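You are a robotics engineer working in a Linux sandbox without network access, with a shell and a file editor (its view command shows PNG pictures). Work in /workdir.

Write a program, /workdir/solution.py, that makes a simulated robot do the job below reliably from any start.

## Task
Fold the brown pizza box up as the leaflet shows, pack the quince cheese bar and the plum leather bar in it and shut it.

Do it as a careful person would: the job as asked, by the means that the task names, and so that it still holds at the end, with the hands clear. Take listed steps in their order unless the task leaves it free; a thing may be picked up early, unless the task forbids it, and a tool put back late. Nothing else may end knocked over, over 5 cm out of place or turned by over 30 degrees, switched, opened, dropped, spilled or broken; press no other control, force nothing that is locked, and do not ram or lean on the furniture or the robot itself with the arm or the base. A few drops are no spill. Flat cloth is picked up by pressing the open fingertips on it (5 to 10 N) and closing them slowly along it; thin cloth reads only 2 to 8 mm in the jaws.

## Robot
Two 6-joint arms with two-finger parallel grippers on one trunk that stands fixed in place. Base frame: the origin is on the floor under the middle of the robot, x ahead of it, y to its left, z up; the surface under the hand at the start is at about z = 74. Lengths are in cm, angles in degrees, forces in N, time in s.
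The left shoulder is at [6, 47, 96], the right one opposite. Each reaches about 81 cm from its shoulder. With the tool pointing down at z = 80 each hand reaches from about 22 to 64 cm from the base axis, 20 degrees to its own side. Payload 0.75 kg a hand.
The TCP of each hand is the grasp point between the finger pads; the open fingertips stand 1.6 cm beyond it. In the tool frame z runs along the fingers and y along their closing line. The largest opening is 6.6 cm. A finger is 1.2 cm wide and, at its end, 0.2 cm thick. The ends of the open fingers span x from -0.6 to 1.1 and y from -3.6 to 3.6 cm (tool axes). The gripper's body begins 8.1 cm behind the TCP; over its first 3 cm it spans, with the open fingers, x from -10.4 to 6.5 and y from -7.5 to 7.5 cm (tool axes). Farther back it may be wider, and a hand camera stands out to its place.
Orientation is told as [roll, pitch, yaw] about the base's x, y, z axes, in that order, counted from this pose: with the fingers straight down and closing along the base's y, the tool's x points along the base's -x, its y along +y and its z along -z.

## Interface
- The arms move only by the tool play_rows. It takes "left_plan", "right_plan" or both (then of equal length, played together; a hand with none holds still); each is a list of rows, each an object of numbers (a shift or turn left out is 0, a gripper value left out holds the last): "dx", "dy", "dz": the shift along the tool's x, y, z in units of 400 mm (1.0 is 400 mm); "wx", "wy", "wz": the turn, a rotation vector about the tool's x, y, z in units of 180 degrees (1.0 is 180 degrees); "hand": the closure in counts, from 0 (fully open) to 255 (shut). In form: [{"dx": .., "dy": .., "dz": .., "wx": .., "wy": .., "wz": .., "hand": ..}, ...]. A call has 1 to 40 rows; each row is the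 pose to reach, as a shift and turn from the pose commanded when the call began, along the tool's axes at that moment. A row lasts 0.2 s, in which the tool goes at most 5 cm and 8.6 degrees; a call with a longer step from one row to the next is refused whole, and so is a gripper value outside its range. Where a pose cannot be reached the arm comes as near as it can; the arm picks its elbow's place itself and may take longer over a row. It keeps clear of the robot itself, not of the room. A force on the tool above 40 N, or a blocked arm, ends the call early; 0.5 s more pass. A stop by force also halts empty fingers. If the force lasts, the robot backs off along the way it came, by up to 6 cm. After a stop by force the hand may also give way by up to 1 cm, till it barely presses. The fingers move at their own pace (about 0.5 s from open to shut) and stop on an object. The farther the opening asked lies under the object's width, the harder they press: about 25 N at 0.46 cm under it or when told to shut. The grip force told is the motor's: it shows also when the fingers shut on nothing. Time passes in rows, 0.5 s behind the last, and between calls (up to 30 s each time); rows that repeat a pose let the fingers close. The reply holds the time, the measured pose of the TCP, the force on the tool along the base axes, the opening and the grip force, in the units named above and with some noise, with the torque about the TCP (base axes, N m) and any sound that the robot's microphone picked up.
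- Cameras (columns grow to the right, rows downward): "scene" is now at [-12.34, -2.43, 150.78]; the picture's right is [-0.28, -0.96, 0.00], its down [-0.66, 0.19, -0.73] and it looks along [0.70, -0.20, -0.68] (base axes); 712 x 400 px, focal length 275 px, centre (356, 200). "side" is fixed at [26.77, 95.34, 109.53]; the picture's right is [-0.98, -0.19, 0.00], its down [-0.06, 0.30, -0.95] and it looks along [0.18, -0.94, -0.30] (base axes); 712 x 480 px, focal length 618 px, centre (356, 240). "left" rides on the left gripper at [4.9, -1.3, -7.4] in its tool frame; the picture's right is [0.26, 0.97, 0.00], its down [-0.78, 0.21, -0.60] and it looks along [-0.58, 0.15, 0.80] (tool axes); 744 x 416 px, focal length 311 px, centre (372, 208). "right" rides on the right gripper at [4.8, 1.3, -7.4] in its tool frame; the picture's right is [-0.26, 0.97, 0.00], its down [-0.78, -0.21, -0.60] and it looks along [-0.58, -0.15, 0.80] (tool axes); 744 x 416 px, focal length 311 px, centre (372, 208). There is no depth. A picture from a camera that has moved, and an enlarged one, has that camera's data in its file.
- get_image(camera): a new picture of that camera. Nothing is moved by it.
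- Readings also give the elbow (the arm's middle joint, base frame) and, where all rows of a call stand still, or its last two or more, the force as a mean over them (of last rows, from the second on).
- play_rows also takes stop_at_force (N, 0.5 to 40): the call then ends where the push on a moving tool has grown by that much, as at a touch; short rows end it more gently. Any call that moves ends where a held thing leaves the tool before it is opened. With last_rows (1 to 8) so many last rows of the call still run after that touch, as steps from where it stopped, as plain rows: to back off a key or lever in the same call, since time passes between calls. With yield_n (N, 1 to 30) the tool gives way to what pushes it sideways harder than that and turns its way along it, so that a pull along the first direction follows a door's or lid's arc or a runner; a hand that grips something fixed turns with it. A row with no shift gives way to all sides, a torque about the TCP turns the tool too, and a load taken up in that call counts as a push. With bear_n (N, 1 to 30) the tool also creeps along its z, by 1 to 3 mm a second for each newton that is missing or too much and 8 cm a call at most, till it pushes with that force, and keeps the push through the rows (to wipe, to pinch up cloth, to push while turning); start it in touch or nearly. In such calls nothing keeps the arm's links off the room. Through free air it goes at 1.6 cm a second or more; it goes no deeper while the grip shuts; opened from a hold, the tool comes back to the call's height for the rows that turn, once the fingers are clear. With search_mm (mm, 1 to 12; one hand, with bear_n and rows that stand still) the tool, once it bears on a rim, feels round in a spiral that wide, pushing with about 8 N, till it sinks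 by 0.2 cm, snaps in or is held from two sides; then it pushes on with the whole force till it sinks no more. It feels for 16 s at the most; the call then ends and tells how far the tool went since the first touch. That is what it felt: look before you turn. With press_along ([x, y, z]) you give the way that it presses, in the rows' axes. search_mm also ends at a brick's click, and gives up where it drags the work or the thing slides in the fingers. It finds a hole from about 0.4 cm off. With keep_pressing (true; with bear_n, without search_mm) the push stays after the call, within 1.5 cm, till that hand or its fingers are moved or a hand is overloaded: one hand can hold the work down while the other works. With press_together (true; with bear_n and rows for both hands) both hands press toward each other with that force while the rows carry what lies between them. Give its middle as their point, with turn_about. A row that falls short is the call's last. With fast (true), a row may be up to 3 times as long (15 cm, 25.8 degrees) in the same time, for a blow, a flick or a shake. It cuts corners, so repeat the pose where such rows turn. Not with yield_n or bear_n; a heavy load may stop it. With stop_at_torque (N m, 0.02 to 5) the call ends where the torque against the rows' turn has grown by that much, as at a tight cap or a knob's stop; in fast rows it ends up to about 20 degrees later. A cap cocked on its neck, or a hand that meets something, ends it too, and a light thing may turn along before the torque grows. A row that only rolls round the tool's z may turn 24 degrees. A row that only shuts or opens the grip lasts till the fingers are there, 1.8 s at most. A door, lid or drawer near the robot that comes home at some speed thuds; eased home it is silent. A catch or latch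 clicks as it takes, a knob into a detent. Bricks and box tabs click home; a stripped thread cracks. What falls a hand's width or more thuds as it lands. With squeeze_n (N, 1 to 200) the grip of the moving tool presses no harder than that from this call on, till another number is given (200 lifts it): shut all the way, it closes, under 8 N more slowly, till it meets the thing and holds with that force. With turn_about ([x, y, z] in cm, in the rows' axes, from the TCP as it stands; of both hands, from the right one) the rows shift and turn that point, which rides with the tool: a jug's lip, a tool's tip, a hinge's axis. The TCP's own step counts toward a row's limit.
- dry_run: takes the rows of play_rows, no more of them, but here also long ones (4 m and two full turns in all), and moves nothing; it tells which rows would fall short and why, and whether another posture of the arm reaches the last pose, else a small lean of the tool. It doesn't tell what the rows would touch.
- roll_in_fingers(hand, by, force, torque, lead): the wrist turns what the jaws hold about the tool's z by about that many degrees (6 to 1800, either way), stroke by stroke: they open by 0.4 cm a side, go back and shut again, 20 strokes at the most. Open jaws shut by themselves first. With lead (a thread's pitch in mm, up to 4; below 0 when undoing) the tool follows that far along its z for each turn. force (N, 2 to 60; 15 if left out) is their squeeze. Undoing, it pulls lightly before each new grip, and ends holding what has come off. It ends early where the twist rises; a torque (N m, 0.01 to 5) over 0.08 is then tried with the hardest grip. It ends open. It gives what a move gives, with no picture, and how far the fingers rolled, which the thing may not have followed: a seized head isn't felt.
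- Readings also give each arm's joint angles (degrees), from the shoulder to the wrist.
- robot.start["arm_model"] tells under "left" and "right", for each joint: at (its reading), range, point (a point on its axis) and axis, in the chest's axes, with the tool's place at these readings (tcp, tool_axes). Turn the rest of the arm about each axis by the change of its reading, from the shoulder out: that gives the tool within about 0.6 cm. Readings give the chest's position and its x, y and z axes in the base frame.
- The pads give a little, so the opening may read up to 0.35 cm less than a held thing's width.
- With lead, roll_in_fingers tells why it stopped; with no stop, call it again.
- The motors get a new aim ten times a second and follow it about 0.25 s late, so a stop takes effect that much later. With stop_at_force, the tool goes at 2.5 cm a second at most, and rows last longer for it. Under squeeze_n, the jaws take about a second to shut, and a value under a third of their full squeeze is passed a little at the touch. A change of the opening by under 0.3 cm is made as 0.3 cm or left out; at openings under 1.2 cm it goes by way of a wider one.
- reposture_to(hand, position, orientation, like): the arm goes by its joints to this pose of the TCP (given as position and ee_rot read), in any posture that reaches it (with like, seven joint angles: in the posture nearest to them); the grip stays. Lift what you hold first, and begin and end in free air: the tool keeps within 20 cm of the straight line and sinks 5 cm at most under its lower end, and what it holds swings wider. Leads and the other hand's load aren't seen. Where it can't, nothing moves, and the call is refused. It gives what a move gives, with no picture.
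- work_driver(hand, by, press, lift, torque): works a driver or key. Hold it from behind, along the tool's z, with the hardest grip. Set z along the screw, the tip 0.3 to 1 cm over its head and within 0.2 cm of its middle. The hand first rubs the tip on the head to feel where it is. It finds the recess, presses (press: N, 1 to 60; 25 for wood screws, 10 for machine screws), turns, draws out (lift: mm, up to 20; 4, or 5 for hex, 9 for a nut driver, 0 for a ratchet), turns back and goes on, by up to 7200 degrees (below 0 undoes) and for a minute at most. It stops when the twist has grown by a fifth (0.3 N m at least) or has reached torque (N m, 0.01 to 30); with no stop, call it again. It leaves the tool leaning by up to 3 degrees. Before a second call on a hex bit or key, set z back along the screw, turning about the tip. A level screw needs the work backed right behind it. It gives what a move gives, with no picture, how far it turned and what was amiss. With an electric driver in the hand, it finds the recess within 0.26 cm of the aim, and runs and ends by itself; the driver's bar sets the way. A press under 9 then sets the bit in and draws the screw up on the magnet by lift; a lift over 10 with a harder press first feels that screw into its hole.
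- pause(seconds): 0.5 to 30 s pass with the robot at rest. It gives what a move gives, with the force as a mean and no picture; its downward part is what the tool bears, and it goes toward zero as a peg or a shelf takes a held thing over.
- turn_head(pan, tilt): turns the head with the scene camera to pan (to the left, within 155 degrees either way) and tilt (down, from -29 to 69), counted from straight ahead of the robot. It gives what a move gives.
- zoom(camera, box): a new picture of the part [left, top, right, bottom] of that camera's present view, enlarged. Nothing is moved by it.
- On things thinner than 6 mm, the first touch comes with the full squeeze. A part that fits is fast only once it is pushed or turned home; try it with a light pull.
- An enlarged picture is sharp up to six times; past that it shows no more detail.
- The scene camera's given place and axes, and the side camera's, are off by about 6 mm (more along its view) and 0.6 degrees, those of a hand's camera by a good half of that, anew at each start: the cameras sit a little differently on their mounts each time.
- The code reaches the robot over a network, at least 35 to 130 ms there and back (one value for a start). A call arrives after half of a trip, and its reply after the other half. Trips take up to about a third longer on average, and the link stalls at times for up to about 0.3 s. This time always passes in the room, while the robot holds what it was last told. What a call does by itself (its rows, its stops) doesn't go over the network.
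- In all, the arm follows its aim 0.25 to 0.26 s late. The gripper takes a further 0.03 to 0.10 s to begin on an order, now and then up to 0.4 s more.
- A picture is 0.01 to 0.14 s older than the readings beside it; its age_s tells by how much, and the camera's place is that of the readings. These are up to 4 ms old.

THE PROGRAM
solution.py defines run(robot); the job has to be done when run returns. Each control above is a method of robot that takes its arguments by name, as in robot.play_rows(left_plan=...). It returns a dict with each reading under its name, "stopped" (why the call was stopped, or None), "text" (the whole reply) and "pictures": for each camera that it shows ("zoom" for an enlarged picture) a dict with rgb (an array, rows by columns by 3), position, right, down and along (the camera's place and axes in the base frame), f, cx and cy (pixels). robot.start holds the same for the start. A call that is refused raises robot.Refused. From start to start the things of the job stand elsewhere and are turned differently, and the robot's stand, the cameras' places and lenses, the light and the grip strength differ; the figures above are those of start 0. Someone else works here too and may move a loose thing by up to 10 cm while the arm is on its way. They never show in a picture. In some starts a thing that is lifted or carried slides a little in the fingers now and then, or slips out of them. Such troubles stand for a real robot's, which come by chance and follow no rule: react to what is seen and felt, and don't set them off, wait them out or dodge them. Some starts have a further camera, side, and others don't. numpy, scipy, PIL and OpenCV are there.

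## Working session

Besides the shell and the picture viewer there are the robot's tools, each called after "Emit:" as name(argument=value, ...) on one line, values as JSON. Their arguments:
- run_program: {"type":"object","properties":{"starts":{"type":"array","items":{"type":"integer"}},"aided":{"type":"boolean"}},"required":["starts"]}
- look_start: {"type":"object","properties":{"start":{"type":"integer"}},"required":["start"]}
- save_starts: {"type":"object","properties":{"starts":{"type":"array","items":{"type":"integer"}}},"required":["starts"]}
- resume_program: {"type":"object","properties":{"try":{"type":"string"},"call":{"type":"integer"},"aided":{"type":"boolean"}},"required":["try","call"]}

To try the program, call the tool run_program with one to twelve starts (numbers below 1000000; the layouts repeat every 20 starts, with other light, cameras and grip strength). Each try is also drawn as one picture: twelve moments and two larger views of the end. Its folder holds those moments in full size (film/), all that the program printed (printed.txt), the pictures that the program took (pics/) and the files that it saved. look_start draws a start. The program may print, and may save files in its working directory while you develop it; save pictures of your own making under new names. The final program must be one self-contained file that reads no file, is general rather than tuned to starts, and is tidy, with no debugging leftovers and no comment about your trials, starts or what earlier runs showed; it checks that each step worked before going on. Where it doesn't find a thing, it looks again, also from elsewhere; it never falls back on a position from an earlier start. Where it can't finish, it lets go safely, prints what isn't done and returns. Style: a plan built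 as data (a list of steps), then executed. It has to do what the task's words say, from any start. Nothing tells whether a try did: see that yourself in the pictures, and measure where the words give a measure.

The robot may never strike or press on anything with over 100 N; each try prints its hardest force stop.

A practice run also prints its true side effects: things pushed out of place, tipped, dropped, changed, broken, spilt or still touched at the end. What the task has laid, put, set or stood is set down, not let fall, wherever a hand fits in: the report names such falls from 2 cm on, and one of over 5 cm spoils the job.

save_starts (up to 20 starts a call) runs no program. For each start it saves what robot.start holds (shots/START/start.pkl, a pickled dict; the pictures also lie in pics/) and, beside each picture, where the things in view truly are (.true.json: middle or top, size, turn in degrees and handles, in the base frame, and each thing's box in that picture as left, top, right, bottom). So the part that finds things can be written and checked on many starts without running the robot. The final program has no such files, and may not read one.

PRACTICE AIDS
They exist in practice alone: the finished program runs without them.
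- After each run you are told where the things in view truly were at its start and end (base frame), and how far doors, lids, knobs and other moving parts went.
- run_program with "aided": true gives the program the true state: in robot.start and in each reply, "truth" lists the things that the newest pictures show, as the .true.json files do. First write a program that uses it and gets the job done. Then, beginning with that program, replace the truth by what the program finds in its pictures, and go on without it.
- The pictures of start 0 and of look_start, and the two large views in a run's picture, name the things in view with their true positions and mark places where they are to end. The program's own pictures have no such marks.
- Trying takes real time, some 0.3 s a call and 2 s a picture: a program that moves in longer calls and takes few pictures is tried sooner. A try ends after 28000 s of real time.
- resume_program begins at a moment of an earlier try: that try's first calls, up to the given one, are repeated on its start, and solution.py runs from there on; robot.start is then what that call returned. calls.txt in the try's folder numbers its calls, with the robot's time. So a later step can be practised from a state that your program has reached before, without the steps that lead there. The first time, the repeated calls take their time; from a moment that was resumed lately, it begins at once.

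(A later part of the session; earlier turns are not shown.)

Emit:
run_program(starts=[1,2,3,4,5,10,15,17], aided=true)

```text
start 1: the program ran to its end; ended at 465 s after 205 calls; force stops 0; side effects: sweets box left dust is still touched; picture: runs/074_start1/film.png
truly, at the start (base frame, cm): brown pizza box middle [28.3, 23.7, 74.1], turned 15.0 degrees; quince cheese bar middle [32.9, -3.7, 74.8], turned -55.0 degrees; brown pizza box inside top [28.2, 23.9, 74.3], turned 15.0 degrees; plum leather bar middle [44.8, -9.4, 74.8], turned 150.0 degrees; brown pizza box inner wall middle [32.9, 6.3, 74.1], turned to -0.0 degrees (shut 90.0, open 0.0); brown pizza box wall top middle [32.1, 9.4, 74.1], turned to -0.0 degrees (shut 90.0, open 0.0); brown pizza box front wall middle [31.3, 12.5, 74.1], turned to -0.0 degrees (shut 90.0, open 0.0); brown pizza box left front ear middle [20.5, 10.0, 74.1], turned to -0.0 degrees (shut 90.0, open 0.0); brown pizza box right back ear middle [36.1, 37.4, 74.1], turned to 0.0 degrees (shut 90.0, open 0.0); brown pizza box right side middle [39.0, 26.6, 74.1], turned to -0.0 degrees (shut 90.0, open 0.0); brown pizza box right front ear middle [41.9, 15.7, 74.1], turned to -0.0 degrees (shut 90.0, open 0.0); brown pizza box right lid wing middle [32.0, 48.5, 74.1], turned to 0.0 degrees (shut 90.0, open 0.0); brown pizza box back wall middle [25.3, 34.9, 74.1], turned to -0.0 degrees (shut 90.0, open 0.0); brown pizza box left side middle [17.6, 20.9, 74.1], turned to -0.0 degrees (shut 90.0, open 0.0); brown pizza box lid middle [22.5, 45.6, 74.1], turned to -0.0 degrees (shut 90.0, open 0.0); pizza box leaflet middle [66.3, 21.5, 87.3], turned -87.0 degrees
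truly, at the end (base frame, cm): brown pizza box middle [31.0, 2.5, 78.0], turned 6.0 degrees; quince cheese bar middle [56.4, -25.9, 74.8], turned 1.0 degrees; brown pizza box inside top [31.0, 2.6, 78.2], turned 6.0 degrees; plum leather bar middle [56.3, -11.9, 74.8], turned -180.0 degrees; brown pizza box lid flap middle [28.0, 35.5, 79.0], turned to 5.3 degrees (shut 90.0, open 0.0); brown pizza box left lid wing middle [19.8, 24.4, 82.8], turned to 1.0 degrees (shut 90.0, open 0.0); brown pizza box lid middle [29.0, 25.0, 78.9], turned to -6.7 degrees (shut 90.0, open 0.0); brown pizza box right lid wing middle [38.2, 26.3, 75.2], turned to 1.4 degrees (shut 90.0, open 0.0); brown pizza box inner wall middle [32.5, -15.5, 77.3], turned to 1.2 degrees (shut 90.0, open 0.0); brown pizza box back wall middle [30.1, 14.0, 78.8], turned to 1.8 degrees (shut 90.0, open 0.0); brown pizza box left back ear middle [20.0, 12.6, 83.0], turned to 1.1 degrees (shut 90.0, open 0.0); brown pizza box right back ear middle [40.0, 14.5, 77.3], turned to 0.2 degrees (shut 90.0, open 0.0); brown pizza box wall top middle [32.2, -12.3, 77.3], turned to 1.1 degrees (shut 90.0, open 0.0); brown pizza box left front ear middle [21.7, -9.8, 81.5], turned to 0.2 degrees (shut 90.0, open 0.0); brown pizza box front wall middle [31.9, -9.1, 77.4], turned to 1.7 degrees (shut 90.0, open 0.0); brown pizza box right front ear middle [41.8, -7.9, 75.9], turned to 0.0 degrees (shut 90.0, open 0.0)
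truly, parts that move: brown pizza box inner wall turns from 90 (shut) to 0 (open) degrees: -0 at the start, -0 to 1.4 on the way, 1.2 at the end; brown pizza box wall top turns from 90 (shut) to 0 (open) degrees: -0 at the start, -0 to 1.3 on the way, 1.1 at the end; brown pizza box front wall turns from 90 (shut) to 0 (open) degrees: -0 at the start, -0 to 1.7 on the way, 1.7 at the end; brown pizza box left front ear turns from 90 (shut) to 0 (open) degrees: -0 at the start, -0 to 1.1 on the way, 0.2 at the end; brown pizza box right back ear turns from 90 (shut) to 0 (open) degrees: 0 at the start, -2.7 to 0.3 on the way, 0.2 at the end; brown pizza box right side turns from 90 (shut) to 0 (open) degrees: -0 at the start, -0 to 111.4 on the way, 57 at the end; brown pizza box right front ear turns from 90 (shut) to 0 (open) degrees: -0 at the start, -0 to -0 on the way, 0 at the end; brown pizza box right lid wing turns from 90 (shut) to 0 (open) degrees: 0 at the start, 0 to 1.6 on the way, 1.4 at the end
[165] Could not fold the far side up at this go: the box does not look as it should
[170] Could not fold the far side up at this go: the box does not look as it should
[175] Could not fold the far side up at this go: the box does not look as it should
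[180] Could not fold the far side up at this go: the box does not look as it should
[185] Could not fold the far side up at this go: the box does not look as it should
[190] Could not fold the far side up at this go: the box does not look as it should
[195] Could not fold the far side up at this go: the box does not look as it should
[200] Could not fold the far side up at this go: the box does not look as it should
[205] Could not fold the far side up at this go: the box does not look as it should
[205] Not done: fold the far side up; fold the near side up; turn the back ears in; lift the end of the inner wall; turn the front ears

start 2: the program ran to its end; ended at 1238 s after 661 calls; force stops 0; side effects: none; picture: runs/074_start2/film.png
truly, at the start (base frame, cm): brown pizza box middle [43.5, 22.1, 74.1], turned 16.0 degrees; quince cheese bar middle [33.9, -9.5, 74.8], turned -86.0 degrees; brown pizza box inside top [43.4, 22.2, 74.3], turned 16.0 degrees; plum leather bar middle [47.1, -7.2, 74.8], turned 124.0 degrees; brown pizza box left side middle [32.8, 19.1, 74.1], turned to -0.0 degrees (shut 90.0, open 0.0); brown pizza box left back ear middle [29.8, 29.9, 74.1], turned to 0.0 degrees (shut 90.0, open 0.0); brown pizza box back wall middle [40.3, 33.2, 74.1], turned to -0.0 degrees (shut 90.0, open 0.0); brown pizza box left front ear middle [35.9, 8.2, 74.1], turned to -0.0 degrees (shut 90.0, open 0.0); brown pizza box front wall middle [46.6, 10.9, 74.1], turned to -0.0 degrees (shut 90.0, open 0.0); brown pizza box left lid wing middle [27.7, 41.5, 74.1], turned to 0.0 degrees (shut 90.0, open 0.0); brown pizza box right side middle [54.1, 25.1, 74.1], turned to -0.0 degrees (shut 90.0, open 0.0); brown pizza box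 inner wall middle [48.3, 4.7, 74.1], turned to -0.0 degrees (shut 90.0, open 0.0); brown pizza box lid middle [37.4, 43.9, 74.1], turned to 0.0 degrees (shut 90.0, open 0.0); brown pizza box right back ear middle [51.1, 35.9, 74.1], turned to 0.0 degrees (shut 90.0, open 0.0); brown pizza box wall top middle [47.5, 7.8, 74.1], turned to -0.0 degrees (shut 90.0, open 0.0); brown pizza box right front ear middle [57.2, 14.2, 74.1], turned to -0.0 degrees (shut 90.0, open 0.0)
truly, at the end (base frame, cm): brown pizza box middle [36.2, -13.1, 74.1], turned 6.0 degrees; quince cheese bar middle [39.5, -12.4, 75.1], turned 8.0 degrees; brown pizza box inside top [36.2, -12.9, 74.3], turned 6.0 degrees; plum leather bar middle [33.4, -13.6, 75.1], turned -174.0 degrees; brown pizza box wall top middle [37.1, -21.4, 80.0], turned to 83.4 degrees (shut 90.0, open 0.0); brown pizza box left front ear middle [31.8, -21.9, 77.1], turned to 89.6 degrees (shut 90.0, open 0.0); brown pizza box front wall middle [37.1, -21.7, 77.1], turned to 89.5 degrees (shut 90.0, open 0.0); brown pizza box inner wall middle [37.0, -21.0, 77.2], turned to 95.9 degrees (shut 90.0, open 0.0); brown pizza box right front ear middle [42.3, -20.8, 77.1], turned to 89.6 degrees (shut 90.0, open 0.0); brown pizza box left side middle [28.0, -14.0, 77.1], turned to 88.8 degrees (shut 90.0, open 0.0); brown pizza box lid flap middle [35.1, -2.9, 95.6], turned to 70.7 degrees (shut 90.0, open 0.0); brown pizza box right side middle [44.4, -12.2, 77.1], turned to 88.8 degrees (shut 90.0, open 0.0); brown pizza box left lid wing middle [27.8, -3.6, 87.0], turned to 97.6 degrees (shut 90.0, open 0.0); brown pizza box left back ear middle [30.1, -5.3, 77.1], turned to 88.8 degrees (shut 90.0, open 0.0); brown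 pizza box lid middle [34.9, -0.6, 86.7], turned to 41.1 degrees (shut 90.0, open 0.0); brown pizza box right lid wing middle [42.6, -2.1, 87.0], turned to 95.8 degrees (shut 90.0, open 0.0)
truly, parts that move: brown pizza box left side turns from 90 (shut) to 0 (open) degrees: -0 at the start, -0 to 152.5 on the way, 88.8 at the end; brown pizza box left back ear turns from 90 (shut) to 0 (open) degrees: 0 at the start, -38.1 to 172 on the way, 88.8 at the end; brown pizza box back wall turns from 90 (shut) to 0 (open) degrees: -0 at the start, -2.4 to 90.5 on the way, 86 at the end; brown pizza box left front ear turns from 90 (shut) to 0 (open) degrees: -0 at the start, -37.8 to 172 on the way, 89.6 at the end; brown pizza box front wall turns from 90 (shut) to 0 (open) degrees: -0 at the start, -2.1 to 90.4 on the way, 89.5 at the end; brown pizza box left lid wing turns from 90 (shut) to 0 (open) degrees: 0 at the start, 0 to 172 on the way, 97.6 at the end; brown pizza box right side turns from 90 (shut) to 0 (open) degrees: -0 at the start, -0 to 153.9 on the way, 88.8 at the end; brown pizza box inner wall turns from 90 (shut) to 0 (open) degrees: -0 at the start, -0.3 to 105 on the way, 95.9 at the end
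[596] Could not pack the quince cheese bar at this go: the quince cheese bar is not between the fingers
[661] Not done: shut the lid

start 3: the program ran to its end; ended at 709 s after 336 calls; force stops 0; side effects: sweets box left dust is still touched; picture: runs/074_start3/film.png
truly, at the start (base frame, cm): brown pizza box middle [32.0, 10.5, 74.1], turned -17.0 degrees; quince cheese bar middle [27.5, -15.1, 74.8], turned -73.0 degrees; brown pizza box inside top [32.0, 10.7, 74.3], turned -17.0 degrees; plum leather bar middle [37.1, -25.4, 74.8], turned -176.0 degrees; brown pizza box back wall middle [35.4, 21.6, 74.1], turned to -0.0 degrees (shut 90.0, open 0.0); brown pizza box right side middle [42.6, 7.3, 74.1], turned to -0.0 degrees (shut 90.0, open 0.0); brown pizza box left side middle [21.4, 13.7, 74.1], turned to -0.0 degrees (shut 90.0, open 0.0); brown pizza box right back ear middle [45.8, 18.0, 74.1], turned to 0.0 degrees (shut 90.0, open 0.0); brown pizza box left back ear middle [24.7, 24.5, 74.1], turned to 0.0 degrees (shut 90.0, open 0.0); brown pizza box front wall middle [28.6, -0.6, 74.1], turned to -0.0 degrees (shut 90.0, open 0.0); brown pizza box right front ear middle [39.2, -3.5, 74.1], turned to -0.0 degrees (shut 90.0, open 0.0); brown pizza box inner wall middle [26.7, -6.7, 74.1], turned to -0.0 degrees (shut 90.0, open 0.0); brown pizza box wall top middle [27.6, -3.7, 74.1], turned to -0.0 degrees (shut 90.0, open 0.0); brown pizza box left front ear middle [18.1, 3.0, 74.1], turned to -0.0 degrees (shut 90.0, open 0.0); brown pizza box lid middle [38.6, 32.1, 74.1], turned to 0.0 degrees (shut 90.0, open 0.0); pizza box leaflet middle [61.9, 8.3, 87.3], turned -87.0 degrees
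truly, at the end (base frame, cm): brown pizza box middle [37.8, -11.3, 77.4], turned 26.0 degrees; quince cheese bar middle [56.4, -23.9, 74.8], turned 179.0 degrees; brown pizza box inside top [37.8, -11.1, 77.6], turned 26.0 degrees; plum leather bar middle [48.1, -34.8, 74.8], turned 179.0 degrees; brown pizza box left front ear middle [35.2, -24.8, 82.7], turned to -31.3 degrees (shut 90.0, open 0.0); brown pizza box lid flap middle [24.3, 18.8, 81.0], turned to 0.3 degrees (shut 90.0, open 0.0); brown pizza box inner wall middle [45.6, -27.5, 76.8], turned to 0.0 degrees (shut 90.0, open 0.0); brown pizza box left side middle [31.8, -14.4, 82.6], turned to 91.7 degrees (shut 90.0, open 0.0); brown pizza box wall top middle [44.2, -24.6, 76.9], turned to 0.2 degrees (shut 90.0, open 0.0); brown pizza box front wall middle [42.8, -21.7, 77.0], turned to 0.7 degrees (shut 90.0, open 0.0); brown pizza box right lid wing middle [36.8, 13.7, 76.5], turned to 1.3 degrees (shut 90.0, open 0.0); brown pizza box lid middle [28.5, 9.2, 79.4], turned to 4.6 degrees (shut 90.0, open 0.0); brown pizza box left back ear middle [25.8, -5.3, 83.6], turned to -31.6 degrees (shut 90.0, open 0.0); brown pizza box right front ear middle [51.3, -17.1, 76.9], turned to -17.8 degrees (shut 90.0, open 0.0); brown pizza box left lid wing middle [19.8, 5.3, 82.5], turned to 1.2 degrees (shut 90.0, open 0.0); brown pizza box right side middle [45.8, -7.5, 77.7], turned to 87.4 degrees (shut 90.0, open 0.0)
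truly, parts that move: brown pizza box back wall turns from 90 (shut) to 0 (open) degrees: -0 at the start, -2.5 to 3.3 on the way, 3.3 at the end; brown pizza box right side turns from 90 (shut) to 0 (open) degrees: -0 at the start, -0 to 154.2 on the way, 87.4 at the end; brown pizza box left side turns from 90 (shut) to 0 (open) degrees: -0 at the start, -0 to 156 on the way, 91.7 at the end; brown pizza box right back ear turns from 90 (shut) to 0 (open) degrees: 0 at the start, -44.7 to 0 on the way, -24.5 at the end; brown pizza box left back ear turns from 90 (shut) to 0 (open) degrees: 0 at the start, -52.9 to 0.4 on the way, -31.6 at the end; brown pizza box front wall turns from 90 (shut) to 0 (open) degrees: -0 at the start, -0.9 to 0.8 on the way, 0.7 at the end; brown pizza box right front ear turns from 90 (shut) to 0 (open) degrees: -0 at the start, -44.3 to -0 on the way, -17.8 at the end; brown pizza box inner wall turns from 90 (shut) to 0 (open) degrees: -0 at the start, -0.5 to 0.3 on the way, 0 at the end
[301] Could not fold the near side up at this go: the box does not look as it should
[306] Could not fold the near side up at this go: the box does not look as it should
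[311] Could not fold the near side up at this go: the box does not look as it should
[316] Could not fold the near side up at this go: the box does not look as it should
[321] Could not fold the near side up at this go: the box does not look as it should
[326] Could not fold the near side up at this go: the box does not look as it should
[331] Could not fold the near side up at this go: the box does not look as it should
[336] Could not fold the near side up at this go: the box does not look as it should
[336] Not done: fold the near side up; turn the back ears in; lift the end of the inner wall; turn the front ears in; roll the front wal

start 4: the program ran to its end; ended at 1005 s after 551 calls; force stops 1, the hardest at 40 N; side effects: none; picture: runs/074_start4/film.png
truly, at the start (base frame, cm): brown pizza box middle [43.6, 7.5, 74.1], turned -14.0 degrees; quince cheese bar middle [50.6, -26.1, 74.8], turned 36.0 degrees; brown pizza box inside top [43.6, 7.6, 74.3], turned -14.0 degrees; plum leather bar middle [61.8, -9.4, 74.8], turned 165.0 degrees; brown pizza box left side middle [32.8, 10.1, 74.1], turned to -0.0 degrees (shut 90.0, open 0.0); brown pizza box inner wall middle [39.2, -10.0, 74.1], turned to -0.0 degrees (shut 90.0, open 0.0); brown pizza box left back ear middle [35.5, 21.1, 74.1], turned to 0.0 degrees (shut 90.0, open 0.0); brown pizza box left front ear middle [30.1, -0.8, 74.1], turned to -0.0 degrees (shut 90.0, open 0.0); brown pizza box wall top middle [40.0, -6.9, 74.1], turned to -0.0 degrees (shut 90.0, open 0.0); brown pizza box back wall middle [46.3, 18.7, 74.1], turned to -0.0 degrees (shut 90.0, open 0.0); brown pizza box front wall middle [40.8, -3.8, 74.1], turned to -0.0 degrees (shut 90.0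, open 0.0); brown pizza box right side middle [54.3, 4.8, 74.1], turned to -0.0 degrees (shut 90.0, open 0.0); brown pizza box right front ear middle [51.6, -6.1, 74.1], turned to -0.0 degrees (shut 90.0, open 0.0); brown pizza box left lid wing middle [39.4, 32.2, 74.1], turned to 0.0 degrees (shut 90.0, open 0.0); brown pizza box right back ear middle [57.0, 15.7, 74.1], turned to 0.0 degrees (shut 90.0, open 0.0); brown pizza box lid middle [49.0, 29.4, 74.1], turned to 0.0 degrees (shut 90.0, open 0.0)
truly, at the end (base frame, cm): brown pizza box middle [35.6, 2.5, 74.2], turned 1.0 degrees; quince cheese bar middle [50.8, -33.0, 74.8], turned 87.0 degrees; brown pizza box inside top [35.6, 2.6, 74.3], turned 1.0 degrees; plum leather bar middle [61.8, -9.4, 74.8], turned 165.0 degrees; brown pizza box lid flap middle [35.2, 35.7, 74.2], turned to 0.2 degrees (shut 90.0, open 0.0); brown pizza box lid middle [35.3, 25.1, 74.1], turned to 0.0 degrees (shut 90.0, open 0.0); brown pizza box left lid wing middle [25.4, 25.3, 74.2], turned to 0.2 degrees (shut 90.0, open 0.0); brown pizza box right lid wing middle [45.3, 25.6, 74.2], turned to 0.1 degrees (shut 90.0, open 0.0); brown pizza box back wall middle [35.5, 14.0, 74.2], turned to -0.1 degrees (shut 90.0, open 0.0); brown pizza box left back ear middle [30.0, 10.6, 77.3], turned to 91.3 degrees (shut 90.0, open 0.0); brown pizza box wall top middle [35.8, -11.7, 75.0], turned to 139.2 degrees (shut 90.0, open 0.0); brown pizza box right back ear middle [41.0, 10.8, 77.3], turned to 91.4 degrees (shut 90.0, open 0.0); brown pizza box front wall middle [35.8, -9.1, 74.5], turned to 7.0 degrees (shut 90.0, open 0.0); brown pizza box inner wall middle [35.8, -8.5, 74.8], turned to 41.6 degrees (shut 90.0, open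 0.0); brown pizza box left front ear middle [30.1, -5.1, 77.3], turned to 106.5 degrees (shut 90.0, open 0.0); brown pizza box right front ear middle [41.3, -4.9, 77.3], turned to 106.5 degrees (shut 90.0, open 0.0)
truly, parts that move: brown pizza box left side turns from 90 (shut) to 0 (open) degrees: -0 at the start, -0.1 to 152.9 on the way, 84.5 at the end; brown pizza box inner wall turns from 90 (shut) to 0 (open) degrees: -0 at the start, -0.3 to 53.6 on the way, 41.6 at the end; brown pizza box left back ear turns from 90 (shut) to 0 (open) degrees: 0 at the start, -39.8 to 172 on the way, 91.3 at the end; brown pizza box left front ear turns from 90 (shut) to 0 (open) degrees: -0 at the start, -39.5 to 172 on the way, 106.5 at the end; brown pizza box wall top turns from 90 (shut) to 0 (open) degrees: -0 at the start, -0.3 to 139.7 on the way, 139.2 at the end; brown pizza box back wall turns from 90 (shut) to 0 (open) degrees: -0 at the start, -1.4 to 0.5 on the way, -0.1 at the end; brown pizza box front wall turns from 90 (shut) to 0 (open) degrees: -0 at the start, -1.9 to 90.8 on the way, 7 at the end; brown pizza box right side turns from 90 (shut) to 0 (open) degrees: -0 at the start, -0 to 153.2 on the way, 84.5 at the end
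[468] Could not roll the front wall over the ears and lock its tabs at this go: stopped in row 13 (right hand): the force on the tool pa
[478] Could not roll the front wall over the ears and lock its tabs at this go: the box has been moved
[488] Could not roll the front wall over the ears and lock its tabs at this go: the box has been moved
[551] Not done: roll the front wall over the ears and lock its tabs; fold the back wall up; fold the near wing; fold the far wing; fold

start 5: the program ran to its end; ended at 788 s after 376 calls; force stops 1, the hardest at 48 N; side effects: sweets box left dust is still touched; picture: runs/074_start5/film.png
truly, at the start (base frame, cm): brown pizza box middle [44.6, 8.8, 74.1], turned -21.0 degrees; quince cheese bar middle [42.1, -19.7, 74.8], turned 64.0 degrees; brown pizza box inside top [44.7, 8.9, 74.3], turned -21.0 degrees; plum leather bar middle [56.0, -16.8, 74.8], turned 120.0 degrees; brown pizza box left side middle [34.3, 12.8, 74.1], turned to -0.0 degrees (shut 90.0, open 0.0); brown pizza box inner wall middle [38.1, -8.0, 74.1], turned to -0.0 degrees (shut 90.0, open 0.0); brown pizza box left back ear middle [38.4, 23.3, 74.1], turned to 0.0 degrees (shut 90.0, open 0.0); brown pizza box left front ear middle [30.2, 2.3, 74.1], turned to -0.0 degrees (shut 90.0, open 0.0); brown pizza box wall top middle [39.2, -5.0, 74.1], turned to -0.0 degrees (shut 90.0, open 0.0); brown pizza box right front ear middle [50.8, -5.7, 74.1], turned to -0.0 degrees (shut 90.0, open 0.0); brown pizza box back wall middle [48.8, 19.6, 74.1], turned to -0.0 degrees (shut 90.0, open 0.0); brown pizza box front wall middle [40.4, -2.0, 74.1], turned to -0.0 degrees (shut 90.0, open 0.0); brown pizza box left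 lid wing middle [43.7, 33.8, 74.1], turned to 0.0 degrees (shut 90.0, open 0.0); brown pizza box right side middle [54.9, 4.8, 74.1], turned to -0.0 degrees (shut 90.0, open 0.0); brown pizza box lid middle [52.9, 29.9, 74.1], turned to 0.0 degrees (shut 90.0, open 0.0); brown pizza box right back ear middle [59.0, 15.3, 74.1], turned to 0.0 degrees (shut 90.0, open 0.0)
truly, at the end (base frame, cm): brown pizza box middle [37.9, -12.0, 77.4], turned 26.0 degrees; quince cheese bar middle [49.6, -33.3, 74.8], turned 90.0 degrees; brown pizza box inside top [37.9, -11.8, 77.6], turned 26.0 degrees; plum leather bar middle [57.4, -17.4, 74.8], turned -179.0 degrees; brown pizza box left front ear middle [35.2, -25.4, 82.9], turned to -30.6 degrees (shut 90.0, open 0.0); brown pizza box lid flap middle [24.7, 18.3, 80.8], turned to 0.4 degrees (shut 90.0, open 0.0); brown pizza box inner wall middle [45.6, -28.3, 77.0], turned to 0.3 degrees (shut 90.0, open 0.0); brown pizza box left side middle [31.9, -14.9, 82.7], turned to 91.5 degrees (shut 90.0, open 0.0); brown pizza box wall top middle [44.2, -25.4, 77.0], turned to 0.4 degrees (shut 90.0, open 0.0); brown pizza box front wall middle [42.8, -22.4, 77.1], turned to 0.5 degrees (shut 90.0, open 0.0); brown pizza box right lid wing middle [37.2, 13.0, 76.2], turned to 1.3 degrees (shut 90.0, open 0.0); brown pizza box lid middle [28.7, 8.6, 79.2], turned to 5.6 degrees (shut 90.0, open 0.0); brown pizza box left back ear middle [26.0, -5.7, 83.5], turned to -30.9 degrees (shut 90.0, open 0.0); brown pizza box right front ear middle [51.4, -17.8, 76.9], turned to -22.7 degrees (shut 90.0, open 0.0); brown pizza box left lid wing middle [20.1, 4.9, 82.4], turned to 1.0 degrees (shut 90.0, open 0.0); brown pizza box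 right side middle [45.8, -8.3, 77.6], turned to 90.3 degrees (shut 90.0, open 0.0)
truly, parts that move: brown pizza box left side turns from 90 (shut) to 0 (open) degrees: -0 at the start, -0.1 to 156 on the way, 91.5 at the end; brown pizza box inner wall turns from 90 (shut) to 0 (open) degrees: -0 at the start, -0.2 to 10.2 on the way, 0.3 at the end; brown pizza box left back ear turns from 90 (shut) to 0 (open) degrees: 0 at the start, -53.8 to 1.1 on the way, -30.9 at the end; brown pizza box left front ear turns from 90 (shut) to 0 (open) degrees: -0 at the start, -53.5 to 2.5 on the way, -30.6 at the end; brown pizza box wall top turns from 90 (shut) to 0 (open) degrees: -0 at the start, -0.2 to 7.1 on the way, 0.4 at the end; brown pizza box right front ear turns from 90 (shut) to 0 (open) degrees: -0 at the start, -50.9 to -0 on the way, -22.7 at the end; brown pizza box back wall turns from 90 (shut) to 0 (open) degrees: -0 at the start, -3.4 to 0.1 on the way, -0.2 at the end; brown pizza box front wall turns from 90 (shut) to 0 (open) degrees: -0 at the start, -9.6 to 0.8 on the way, 0.5 at the end
[341] Could not fold the near side up at this go: the box does not look as it should
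[346] Could not fold the near side up at this go: the box does not look as it should
[351] Could not fold the near side up at this go: the box does not look as it should
[356] Could not fold the near side up at this go: the box does not look as it should
[361] Could not fold the near side up at this go: the box does not look as it should
[366] Could not fold the near side up at this go: the box does not look as it should
[371] Could not fold the near side up at this go: the box does not look as it should
[376] Could not fold the near side up at this go: the box does not look as it should
[376] Not done: fold the near side up; turn the back ears in; lift the end of the inner wall; turn the front ears in; roll the front wal

start 10: the program ran to its end; ended at 722 s after 347 calls; force stops 0; side effects: sweets box left dust is still touched; picture: runs/074_start10/film.png
truly, at the start (base frame, cm): brown pizza box middle [31.9, 11.3, 74.1], turned -7.0 degrees; quince cheese bar middle [26.0, -18.7, 74.8], turned 66.0 degrees; brown pizza box inside top [31.9, 11.5, 74.3], turned -7.0 degrees; plum leather bar middle [56.8, -10.6, 74.8], turned 22.0 degrees; brown pizza box back wall middle [33.4, 22.8, 74.1], turned to -0.0 degrees (shut 90.0, open 0.0); brown pizza box right back ear middle [44.3, 21.1, 74.1], turned to 0.0 degrees (shut 90.0, open 0.0); brown pizza box lid middle [34.8, 33.8, 74.1], turned to 0.0 degrees (shut 90.0, open 0.0); brown pizza box right side middle [42.8, 9.9, 74.1], turned to -0.0 degrees (shut 90.0, open 0.0); brown pizza box left back ear middle [22.4, 23.9, 74.1], turned to 0.0 degrees (shut 90.0, open 0.0); brown pizza box right lid wing middle [44.7, 32.8, 74.1], turned to 0.0 degrees (shut 90.0, open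 0.0); brown pizza box left side middle [20.9, 12.7, 74.1], turned to -0.0 degrees (shut 90.0, open 0.0); brown pizza box left lid wing middle [24.9, 35.4, 74.1], turned to 0.0 degrees (shut 90.0, open 0.0); brown pizza box front wall middle [30.4, -0.2, 74.1], turned to -0.0 degrees (shut 90.0, open 0.0); brown pizza box right front ear middle [41.4, -1.3, 74.1], turned to -0.0 degrees (shut 90.0, open 0.0); brown pizza box lid flap middle [36.1, 44.2, 74.1], turned to 0.0 degrees (shut 90.0, open 0.0); brown pizza box wall top middle [30.0, -3.4, 74.1], turned to -0.0 degrees (shut 90.0, open 0.0)
truly, at the end (base frame, cm): brown pizza box middle [38.1, -12.9, 77.4], turned 27.0 degrees; quince cheese bar middle [31.9, -43.9, 74.8], turned 90.0 degrees; brown pizza box inside top [38.0, -12.7, 77.5], turned 27.0 degrees; plum leather bar middle [56.8, -10.6, 74.8], turned 22.0 degrees; brown pizza box left front ear middle [35.7, -26.5, 82.7], turned to -23.8 degrees (shut 90.0, open 0.0); brown pizza box left side middle [32.0, -16.0, 82.7], turned to 89.3 degrees (shut 90.0, open 0.0); brown pizza box inner wall middle [45.9, -29.1, 76.9], turned to 0.2 degrees (shut 90.0, open 0.0); brown pizza box wall top middle [44.5, -26.2, 76.9], turned to 0.3 degrees (shut 90.0, open 0.0); brown pizza box lid flap middle [24.4, 17.1, 80.9], turned to 0.2 degrees (shut 90.0, open 0.0); brown pizza box front wall middle [43.1, -23.3, 77.0], turned to 0.6 degrees (shut 90.0, open 0.0); brown pizza box left back ear middle [26.1, -6.7, 83.4], turned to -24.1 degrees (shut 90.0, open 0.0); brown pizza box right lid wing middle [36.9, 12.1, 76.3], turned to 1.3 degrees (shut 90.0, open 0.0); brown pizza box right front ear middle [51.6, -18.7, 76.9], turned to -19.0 degrees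 (shut 90.0, open 0.0); brown pizza box lid middle [28.6, 7.5, 79.3], turned to 5.8 degrees (shut 90.0, open 0.0); brown pizza box right side middle [45.9, -9.1, 77.6], turned to 88.1 degrees (shut 90.0, open 0.0); brown pizza box left lid wing middle [20.0, 3.6, 82.5], turned to 1.1 degrees (shut 90.0, open 0.0)
truly, parts that move: brown pizza box back wall turns from 90 (shut) to 0 (open) degrees: -0 at the start, -3.2 to 0.2 on the way, 0.1 at the end; brown pizza box right back ear turns from 90 (shut) to 0 (open) degrees: 0 at the start, -48.6 to 0 on the way, -26 at the end; brown pizza box lid turns from 90 (shut) to 0 (open) degrees: 0 at the start, -0.3 to 17.6 on the way, 5.8 at the end; brown pizza box right side turns from 90 (shut) to 0 (open) degrees: -0 at the start, -0 to 155.4 on the way, 88.1 at the end; brown pizza box left back ear turns from 90 (shut) to 0 (open) degrees: 0 at the start, -39.9 to 0.6 on the way, -24.1 at the end; brown pizza box right lid wing turns from 90 (shut) to 0 (open) degrees: 0 at the start, 0 to 1.5 on the way, 1.3 at the end; brown pizza box left side turns from 90 (shut) to 0 (open) degrees: -0 at the start, -0 to 152.8 on the way, 89.3 at the end; brown pizza box left lid wing turns from 90 (shut) to 0 (open) degrees: 0 at the start, 0 to 1.1 on the way, 1.1 at the end
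[312] Could not fold the near side up at this go: the box does not look as it should
[317] Could not fold the near side up at this go: the box does not look as it should
[322] Could not fold the near side up at this go: the box does not look as it should
[327] Could not fold the near side up at this go: the box does not look as it should
[332] Could not fold the near side up at this go: the box does not look as it should
[337] Could not fold the near side up at this go: the box does not look as it should
[342] Could not fold the near side up at this go: the box does not look as it should
[347] Could not fold the near side up at this go: the box does not look as it should
[347] Not done: fold the near side up; turn the back ears in; lift the end of the inner wall; turn the front ears in; roll the front wal

start 15: the program ran to its end; ended at 650 s after 350 calls; force stops 0; side effects: none; picture: runs/074_start15/film.png
truly, at the start (base frame, cm): brown pizza box middle [36.3, 11.7, 74.1], turned 7.0 degrees; quince cheese bar middle [29.8, -12.3, 74.8], turned -104.0 degrees; brown pizza box inside top [36.3, 11.9, 74.3], turned 7.0 degrees; plum leather bar middle [49.9, -21.0, 74.8], turned 31.0 degrees; brown pizza box left side middle [25.3, 10.3, 74.1], turned to -0.0 degrees (shut 90.0, open 0.0); brown pizza box front wall middle [37.8, 0.3, 74.1], turned to -0.0 degrees (shut 90.0, open 0.0); brown pizza box left front ear middle [26.8, -0.8, 74.1], turned to -0.0 degrees (shut 90.0, open 0.0); brown pizza box back wall middle [34.8, 23.2, 74.1], turned to -0.0 degrees (shut 90.0, open 0.0); brown pizza box right side middle [47.3, 13.2, 74.1], turned to -0.0 degrees (shut 90.0, open 0.0); brown pizza box wall top middle [38.2,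 -3.0, 74.1], turned to -0.0 degrees (shut 90.0, open 0.0); brown pizza box left back ear middle [23.9, 21.5, 74.1], turned to 0.0 degrees (shut 90.0, open 0.0); brown pizza box right front ear middle [48.7, 2.0, 74.1], turned to -0.0 degrees (shut 90.0, open 0.0); brown pizza box inner wall middle [38.6, -6.1, 74.1], turned to -0.0 degrees (shut 90.0, open 0.0); brown pizza box right back ear middle [45.8, 24.3, 74.1], turned to 0.0 degrees (shut 90.0, open 0.0); pizza box leaflet middle [62.9, 16.6, 87.3], turned -75.0 degrees; brown pizza box lid middle [33.4, 34.2, 74.1], turned to 0.0 degrees (shut 90.0, open 0.0)
truly, at the end (base frame, cm): brown pizza box middle [35.4, 0.7, 74.2], turned -1.0 degrees; quince cheese bar middle [48.0, -35.4, 74.8], turned -2.0 degrees; brown pizza box inside top [35.5, 0.9, 74.3], turned -1.0 degrees; plum leather bar middle [55.8, -22.5, 74.8], turned 0.0 degrees; brown pizza box lid flap middle [36.3, 33.9, 74.2], turned to 0.4 degrees (shut 90.0, open 0.0); brown pizza box left lid wing middle [26.1, 24.0, 74.2], turned to 0.1 degrees (shut 90.0, open 0.0); brown pizza box lid middle [36.0, 23.4, 74.2], turned to 0.5 degrees (shut 90.0, open 0.0); brown pizza box inner wall middle [35.0, -17.3, 74.1], turned to 0.1 degrees (shut 90.0, open 0.0); brown pizza box right lid wing middle [46.0, 23.4, 74.2], turned to 0.1 degrees (shut 90.0, open 0.0); brown pizza box left back ear middle [26.1, 11.9, 77.1], turned to -28.9 degrees (shut 90.0, open 0.0); brown pizza box wall top middle [35.1, -14.1, 74.2], turned to -0.1 degrees (shut 90.0, open 0.0); brown pizza box left front ear middle [25.6, -9.9, 77.0], turned to -28.5 degrees (shut 90.0, open 0.0); brown pizza box back wall middle [35.7, 12.3, 74.2], turned to -0.5 degrees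 (shut 90.0, open 0.0); brown pizza box front wall middle [35.2, -10.8, 74.2], turned to 0.1 degrees (shut 90.0, open 0.0); brown pizza box right back ear middle [45.3, 11.4, 77.0], turned to -26.5 degrees (shut 90.0, open 0.0); brown pizza box right front ear middle [44.7, -10.5, 77.0], turned to -25.8 degrees (shut 90.0, open 0.0)
truly, parts that move: brown pizza box left side turns from 90 (shut) to 0 (open) degrees: -0 at the start, -0 to 153.6 on the way, 89.7 at the end; brown pizza box front wall turns from 90 (shut) to 0 (open) degrees: -0 at the start, -1.4 to 0.6 on the way, 0.1 at the end; brown pizza box left front ear turns from 90 (shut) to 0 (open) degrees: -0 at the start, -43.5 to 0.8 on the way, -28.5 at the end; brown pizza box back wall turns from 90 (shut) to 0 (open) degrees: -0 at the start, -0.5 to 0.2 on the way, -0.5 at the end; brown pizza box right side turns from 90 (shut) to 0 (open) degrees: -0 at the start, -0 to 154.8 on the way, 87.8 at the end; brown pizza box wall top turns from 90 (shut) to 0 (open) degrees: -0 at the start, -0.2 to 0.8 on the way, -0.1 at the end; brown pizza box left back ear turns from 90 (shut) to 0 (open) degrees: 0 at the start, -43.8 to 0.3 on the way, -28.9 at the end; brown pizza box right front ear turns from 90 (shut) to 0 (open) degrees: -0 at the start, -46.1 to -0 on the way, -25.8 at the end
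[320] Could not turn the back ears in at this go: the left hand does not reach [25.7 12.4 83. ]
[329] Could not turn the back ears in at this go: the left hand does not reach [25.7 12.5 83. ]
[338] Could not turn the back ears in at this go: the left hand does not reach [25.7 12.5 83. ]
[346] Could not turn the back ears in at this go: the left hand does not reach [25.7 12.5 83. ]
[350] Not done: turn the back ears in; lift the end of the inner wall; turn the front ears in; roll the front wall over the ears and loc

start 17: the program ran to its end; ended at 592 s after 347 calls; force stops 1, the hardest at 40 N; side effects: none; picture: runs/074_start17/film.png
truly, at the start (base frame, cm): brown pizza box middle [30.2, 8.2, 74.1], turned 9.0 degrees; quince cheese bar middle [28.9, -15.8, 74.8], turned -88.0 degrees; brown pizza box inside top [30.2, 8.4, 74.3], turned 9.0 degrees; plum leather bar middle [44.4, -15.1, 74.8], turned 90.0 degrees; brown pizza box inner wall middle [33.1, -9.6, 74.1], turned to -0.0 degrees (shut 90.0, open 0.0); brown pizza box wall top middle [32.6, -6.4, 74.1], turned to -0.0 degrees (shut 90.0, open 0.0); brown pizza box front wall middle [32.0, -3.2, 74.1], turned to -0.0 degrees (shut 90.0, open 0.0); brown pizza box right front ear middle [42.9, -1.1, 74.1], turned to -0.0 degrees (shut 90.0, open 0.0); brown pizza box right side middle [41.1, 10.0, 74.1], turned to -0.0 degrees (shut 90.0, open 0.0); brown pizza box left front ear middle [21.1, -4.7, 74.1], turned to -0.0 degrees (shut 90.0, open 0.0); brown pizza box back wall middle [28.3, 19.6, 74.1], turned to -0.0 degrees (shut 90.0, open 0.0); brown pizza box right back ear middle [39.3, 21.1, 74.1], turned to 0.0 degrees (shut 90.0, open 0.0); brown pizza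 box left side middle [19.3, 6.4, 74.1], turned to -0.0 degrees (shut 90.0, open 0.0); brown pizza box left back ear middle [17.5, 17.6, 74.1], turned to 0.0 degrees (shut 90.0, open 0.0); brown pizza box lid middle [26.6, 30.5, 74.1], turned to 0.0 degrees (shut 90.0, open 0.0); brown pizza box right lid wing middle [36.3, 32.5, 74.1], turned to 0.0 degrees (shut 90.0, open 0.0)
truly, at the end (base frame, cm): brown pizza box middle [34.9, -0.1, 74.2], turned -1.0 degrees; quince cheese bar middle [49.2, -33.3, 74.8], turned -90.0 degrees; brown pizza box inside top [34.9, 0.1, 74.3], turned -1.0 degrees; plum leather bar middle [55.3, -17.4, 74.8], turned -1.0 degrees; brown pizza box lid flap middle [35.7, 33.1, 74.2], turned to 0.2 degrees (shut 90.0, open 0.0); brown pizza box left lid wing middle [25.5, 23.1, 74.2], turned to 0.5 degrees (shut 90.0, open 0.0); brown pizza box lid middle [35.4, 22.5, 74.2], turned to 0.8 degrees (shut 90.0, open 0.0); brown pizza box inner wall middle [34.5, -18.1, 74.1], turned to 0.0 degrees (shut 90.0, open 0.0); brown pizza box right lid wing middle [45.4, 22.7, 74.2], turned to 0.1 degrees (shut 90.0, open 0.0); brown pizza box wall top middle [34.6, -14.9, 74.2], turned to -0.0 degrees (shut 90.0, open 0.0); brown pizza box left back ear middle [25.6, 11.1, 77.1], turned to -27.3 degrees (shut 90.0, open 0.0); brown pizza box left front ear middle [25.2, -10.8, 77.0], turned to -26.8 degrees (shut 90.0, open 0.0); brown pizza box back wall middle [35.2, 11.5, 74.2], turned to -0.9 degrees (shut 90.0, open 0.0); brown pizza box front wall middle [34.7, -11.7, 74.2], turned to 0.2 degrees (shut 90.0, open 0.0); pizza box leaflet middle [63.3, 35.4, 87.3], turned -74.0 degrees; brown pizza box right front ear middle [43.9, -11.4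, 77.0], turned to -18.3 degrees (shut 90.0, open 0.0)
truly, parts that move: brown pizza box inner wall turns from 90 (shut) to 0 (open) degrees: -0 at the start, -0.3 to 0.2 on the way, 0 at the end; brown pizza box wall top turns from 90 (shut) to 0 (open) degrees: -0 at the start, -0.2 to 0.4 on the way, -0 at the end; brown pizza box front wall turns from 90 (shut) to 0 (open) degrees: -0 at the start, -0.1 to 0.8 on the way, 0.2 at the end; brown pizza box right front ear turns from 90 (shut) to 0 (open) degrees: -0 at the start, -44.9 to -0 on the way, -18.3 at the end; brown pizza box right side turns from 90 (shut) to 0 (open) degrees: -0 at the start, -0 to 154.4 on the way, 87 at the end; brown pizza box left front ear turns from 90 (shut) to 0 (open) degrees: -0 at the start, -42.2 to 1 on the way, -26.8 at the end; brown pizza box back wall turns from 90 (shut) to 0 (open) degrees: -0 at the start, -2.2 to 0.8 on the way, -0.9 at the end; brown pizza box right back ear turns from 90 (shut) to 0 (open) degrees: 0 at the start, -45.2 to 0.1 on the way, -25 at the end
[254] Could not fold the near side up at this go: stopped in row 34 (right hand): the force on the tool passed its limit at 40 N (the re
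[317] Could not turn the back ears in at this go: the left hand does not reach [25.8 12.1 83. ]
[326] Could not turn the back ears in at this go: the left hand does not reach [25.8 12.1 83. ]
[335] Could not turn the back ears in at this go: the left hand does not reach [25.8 12.1 83. ]
[343] Could not turn the back ears in at this go: the left hand does not reach [25.8 12.1 83. ]
[347] Not done: turn the back ears in; lift the end of the inner wall; turn the front ears in; roll the front wall over the ears and loc
```

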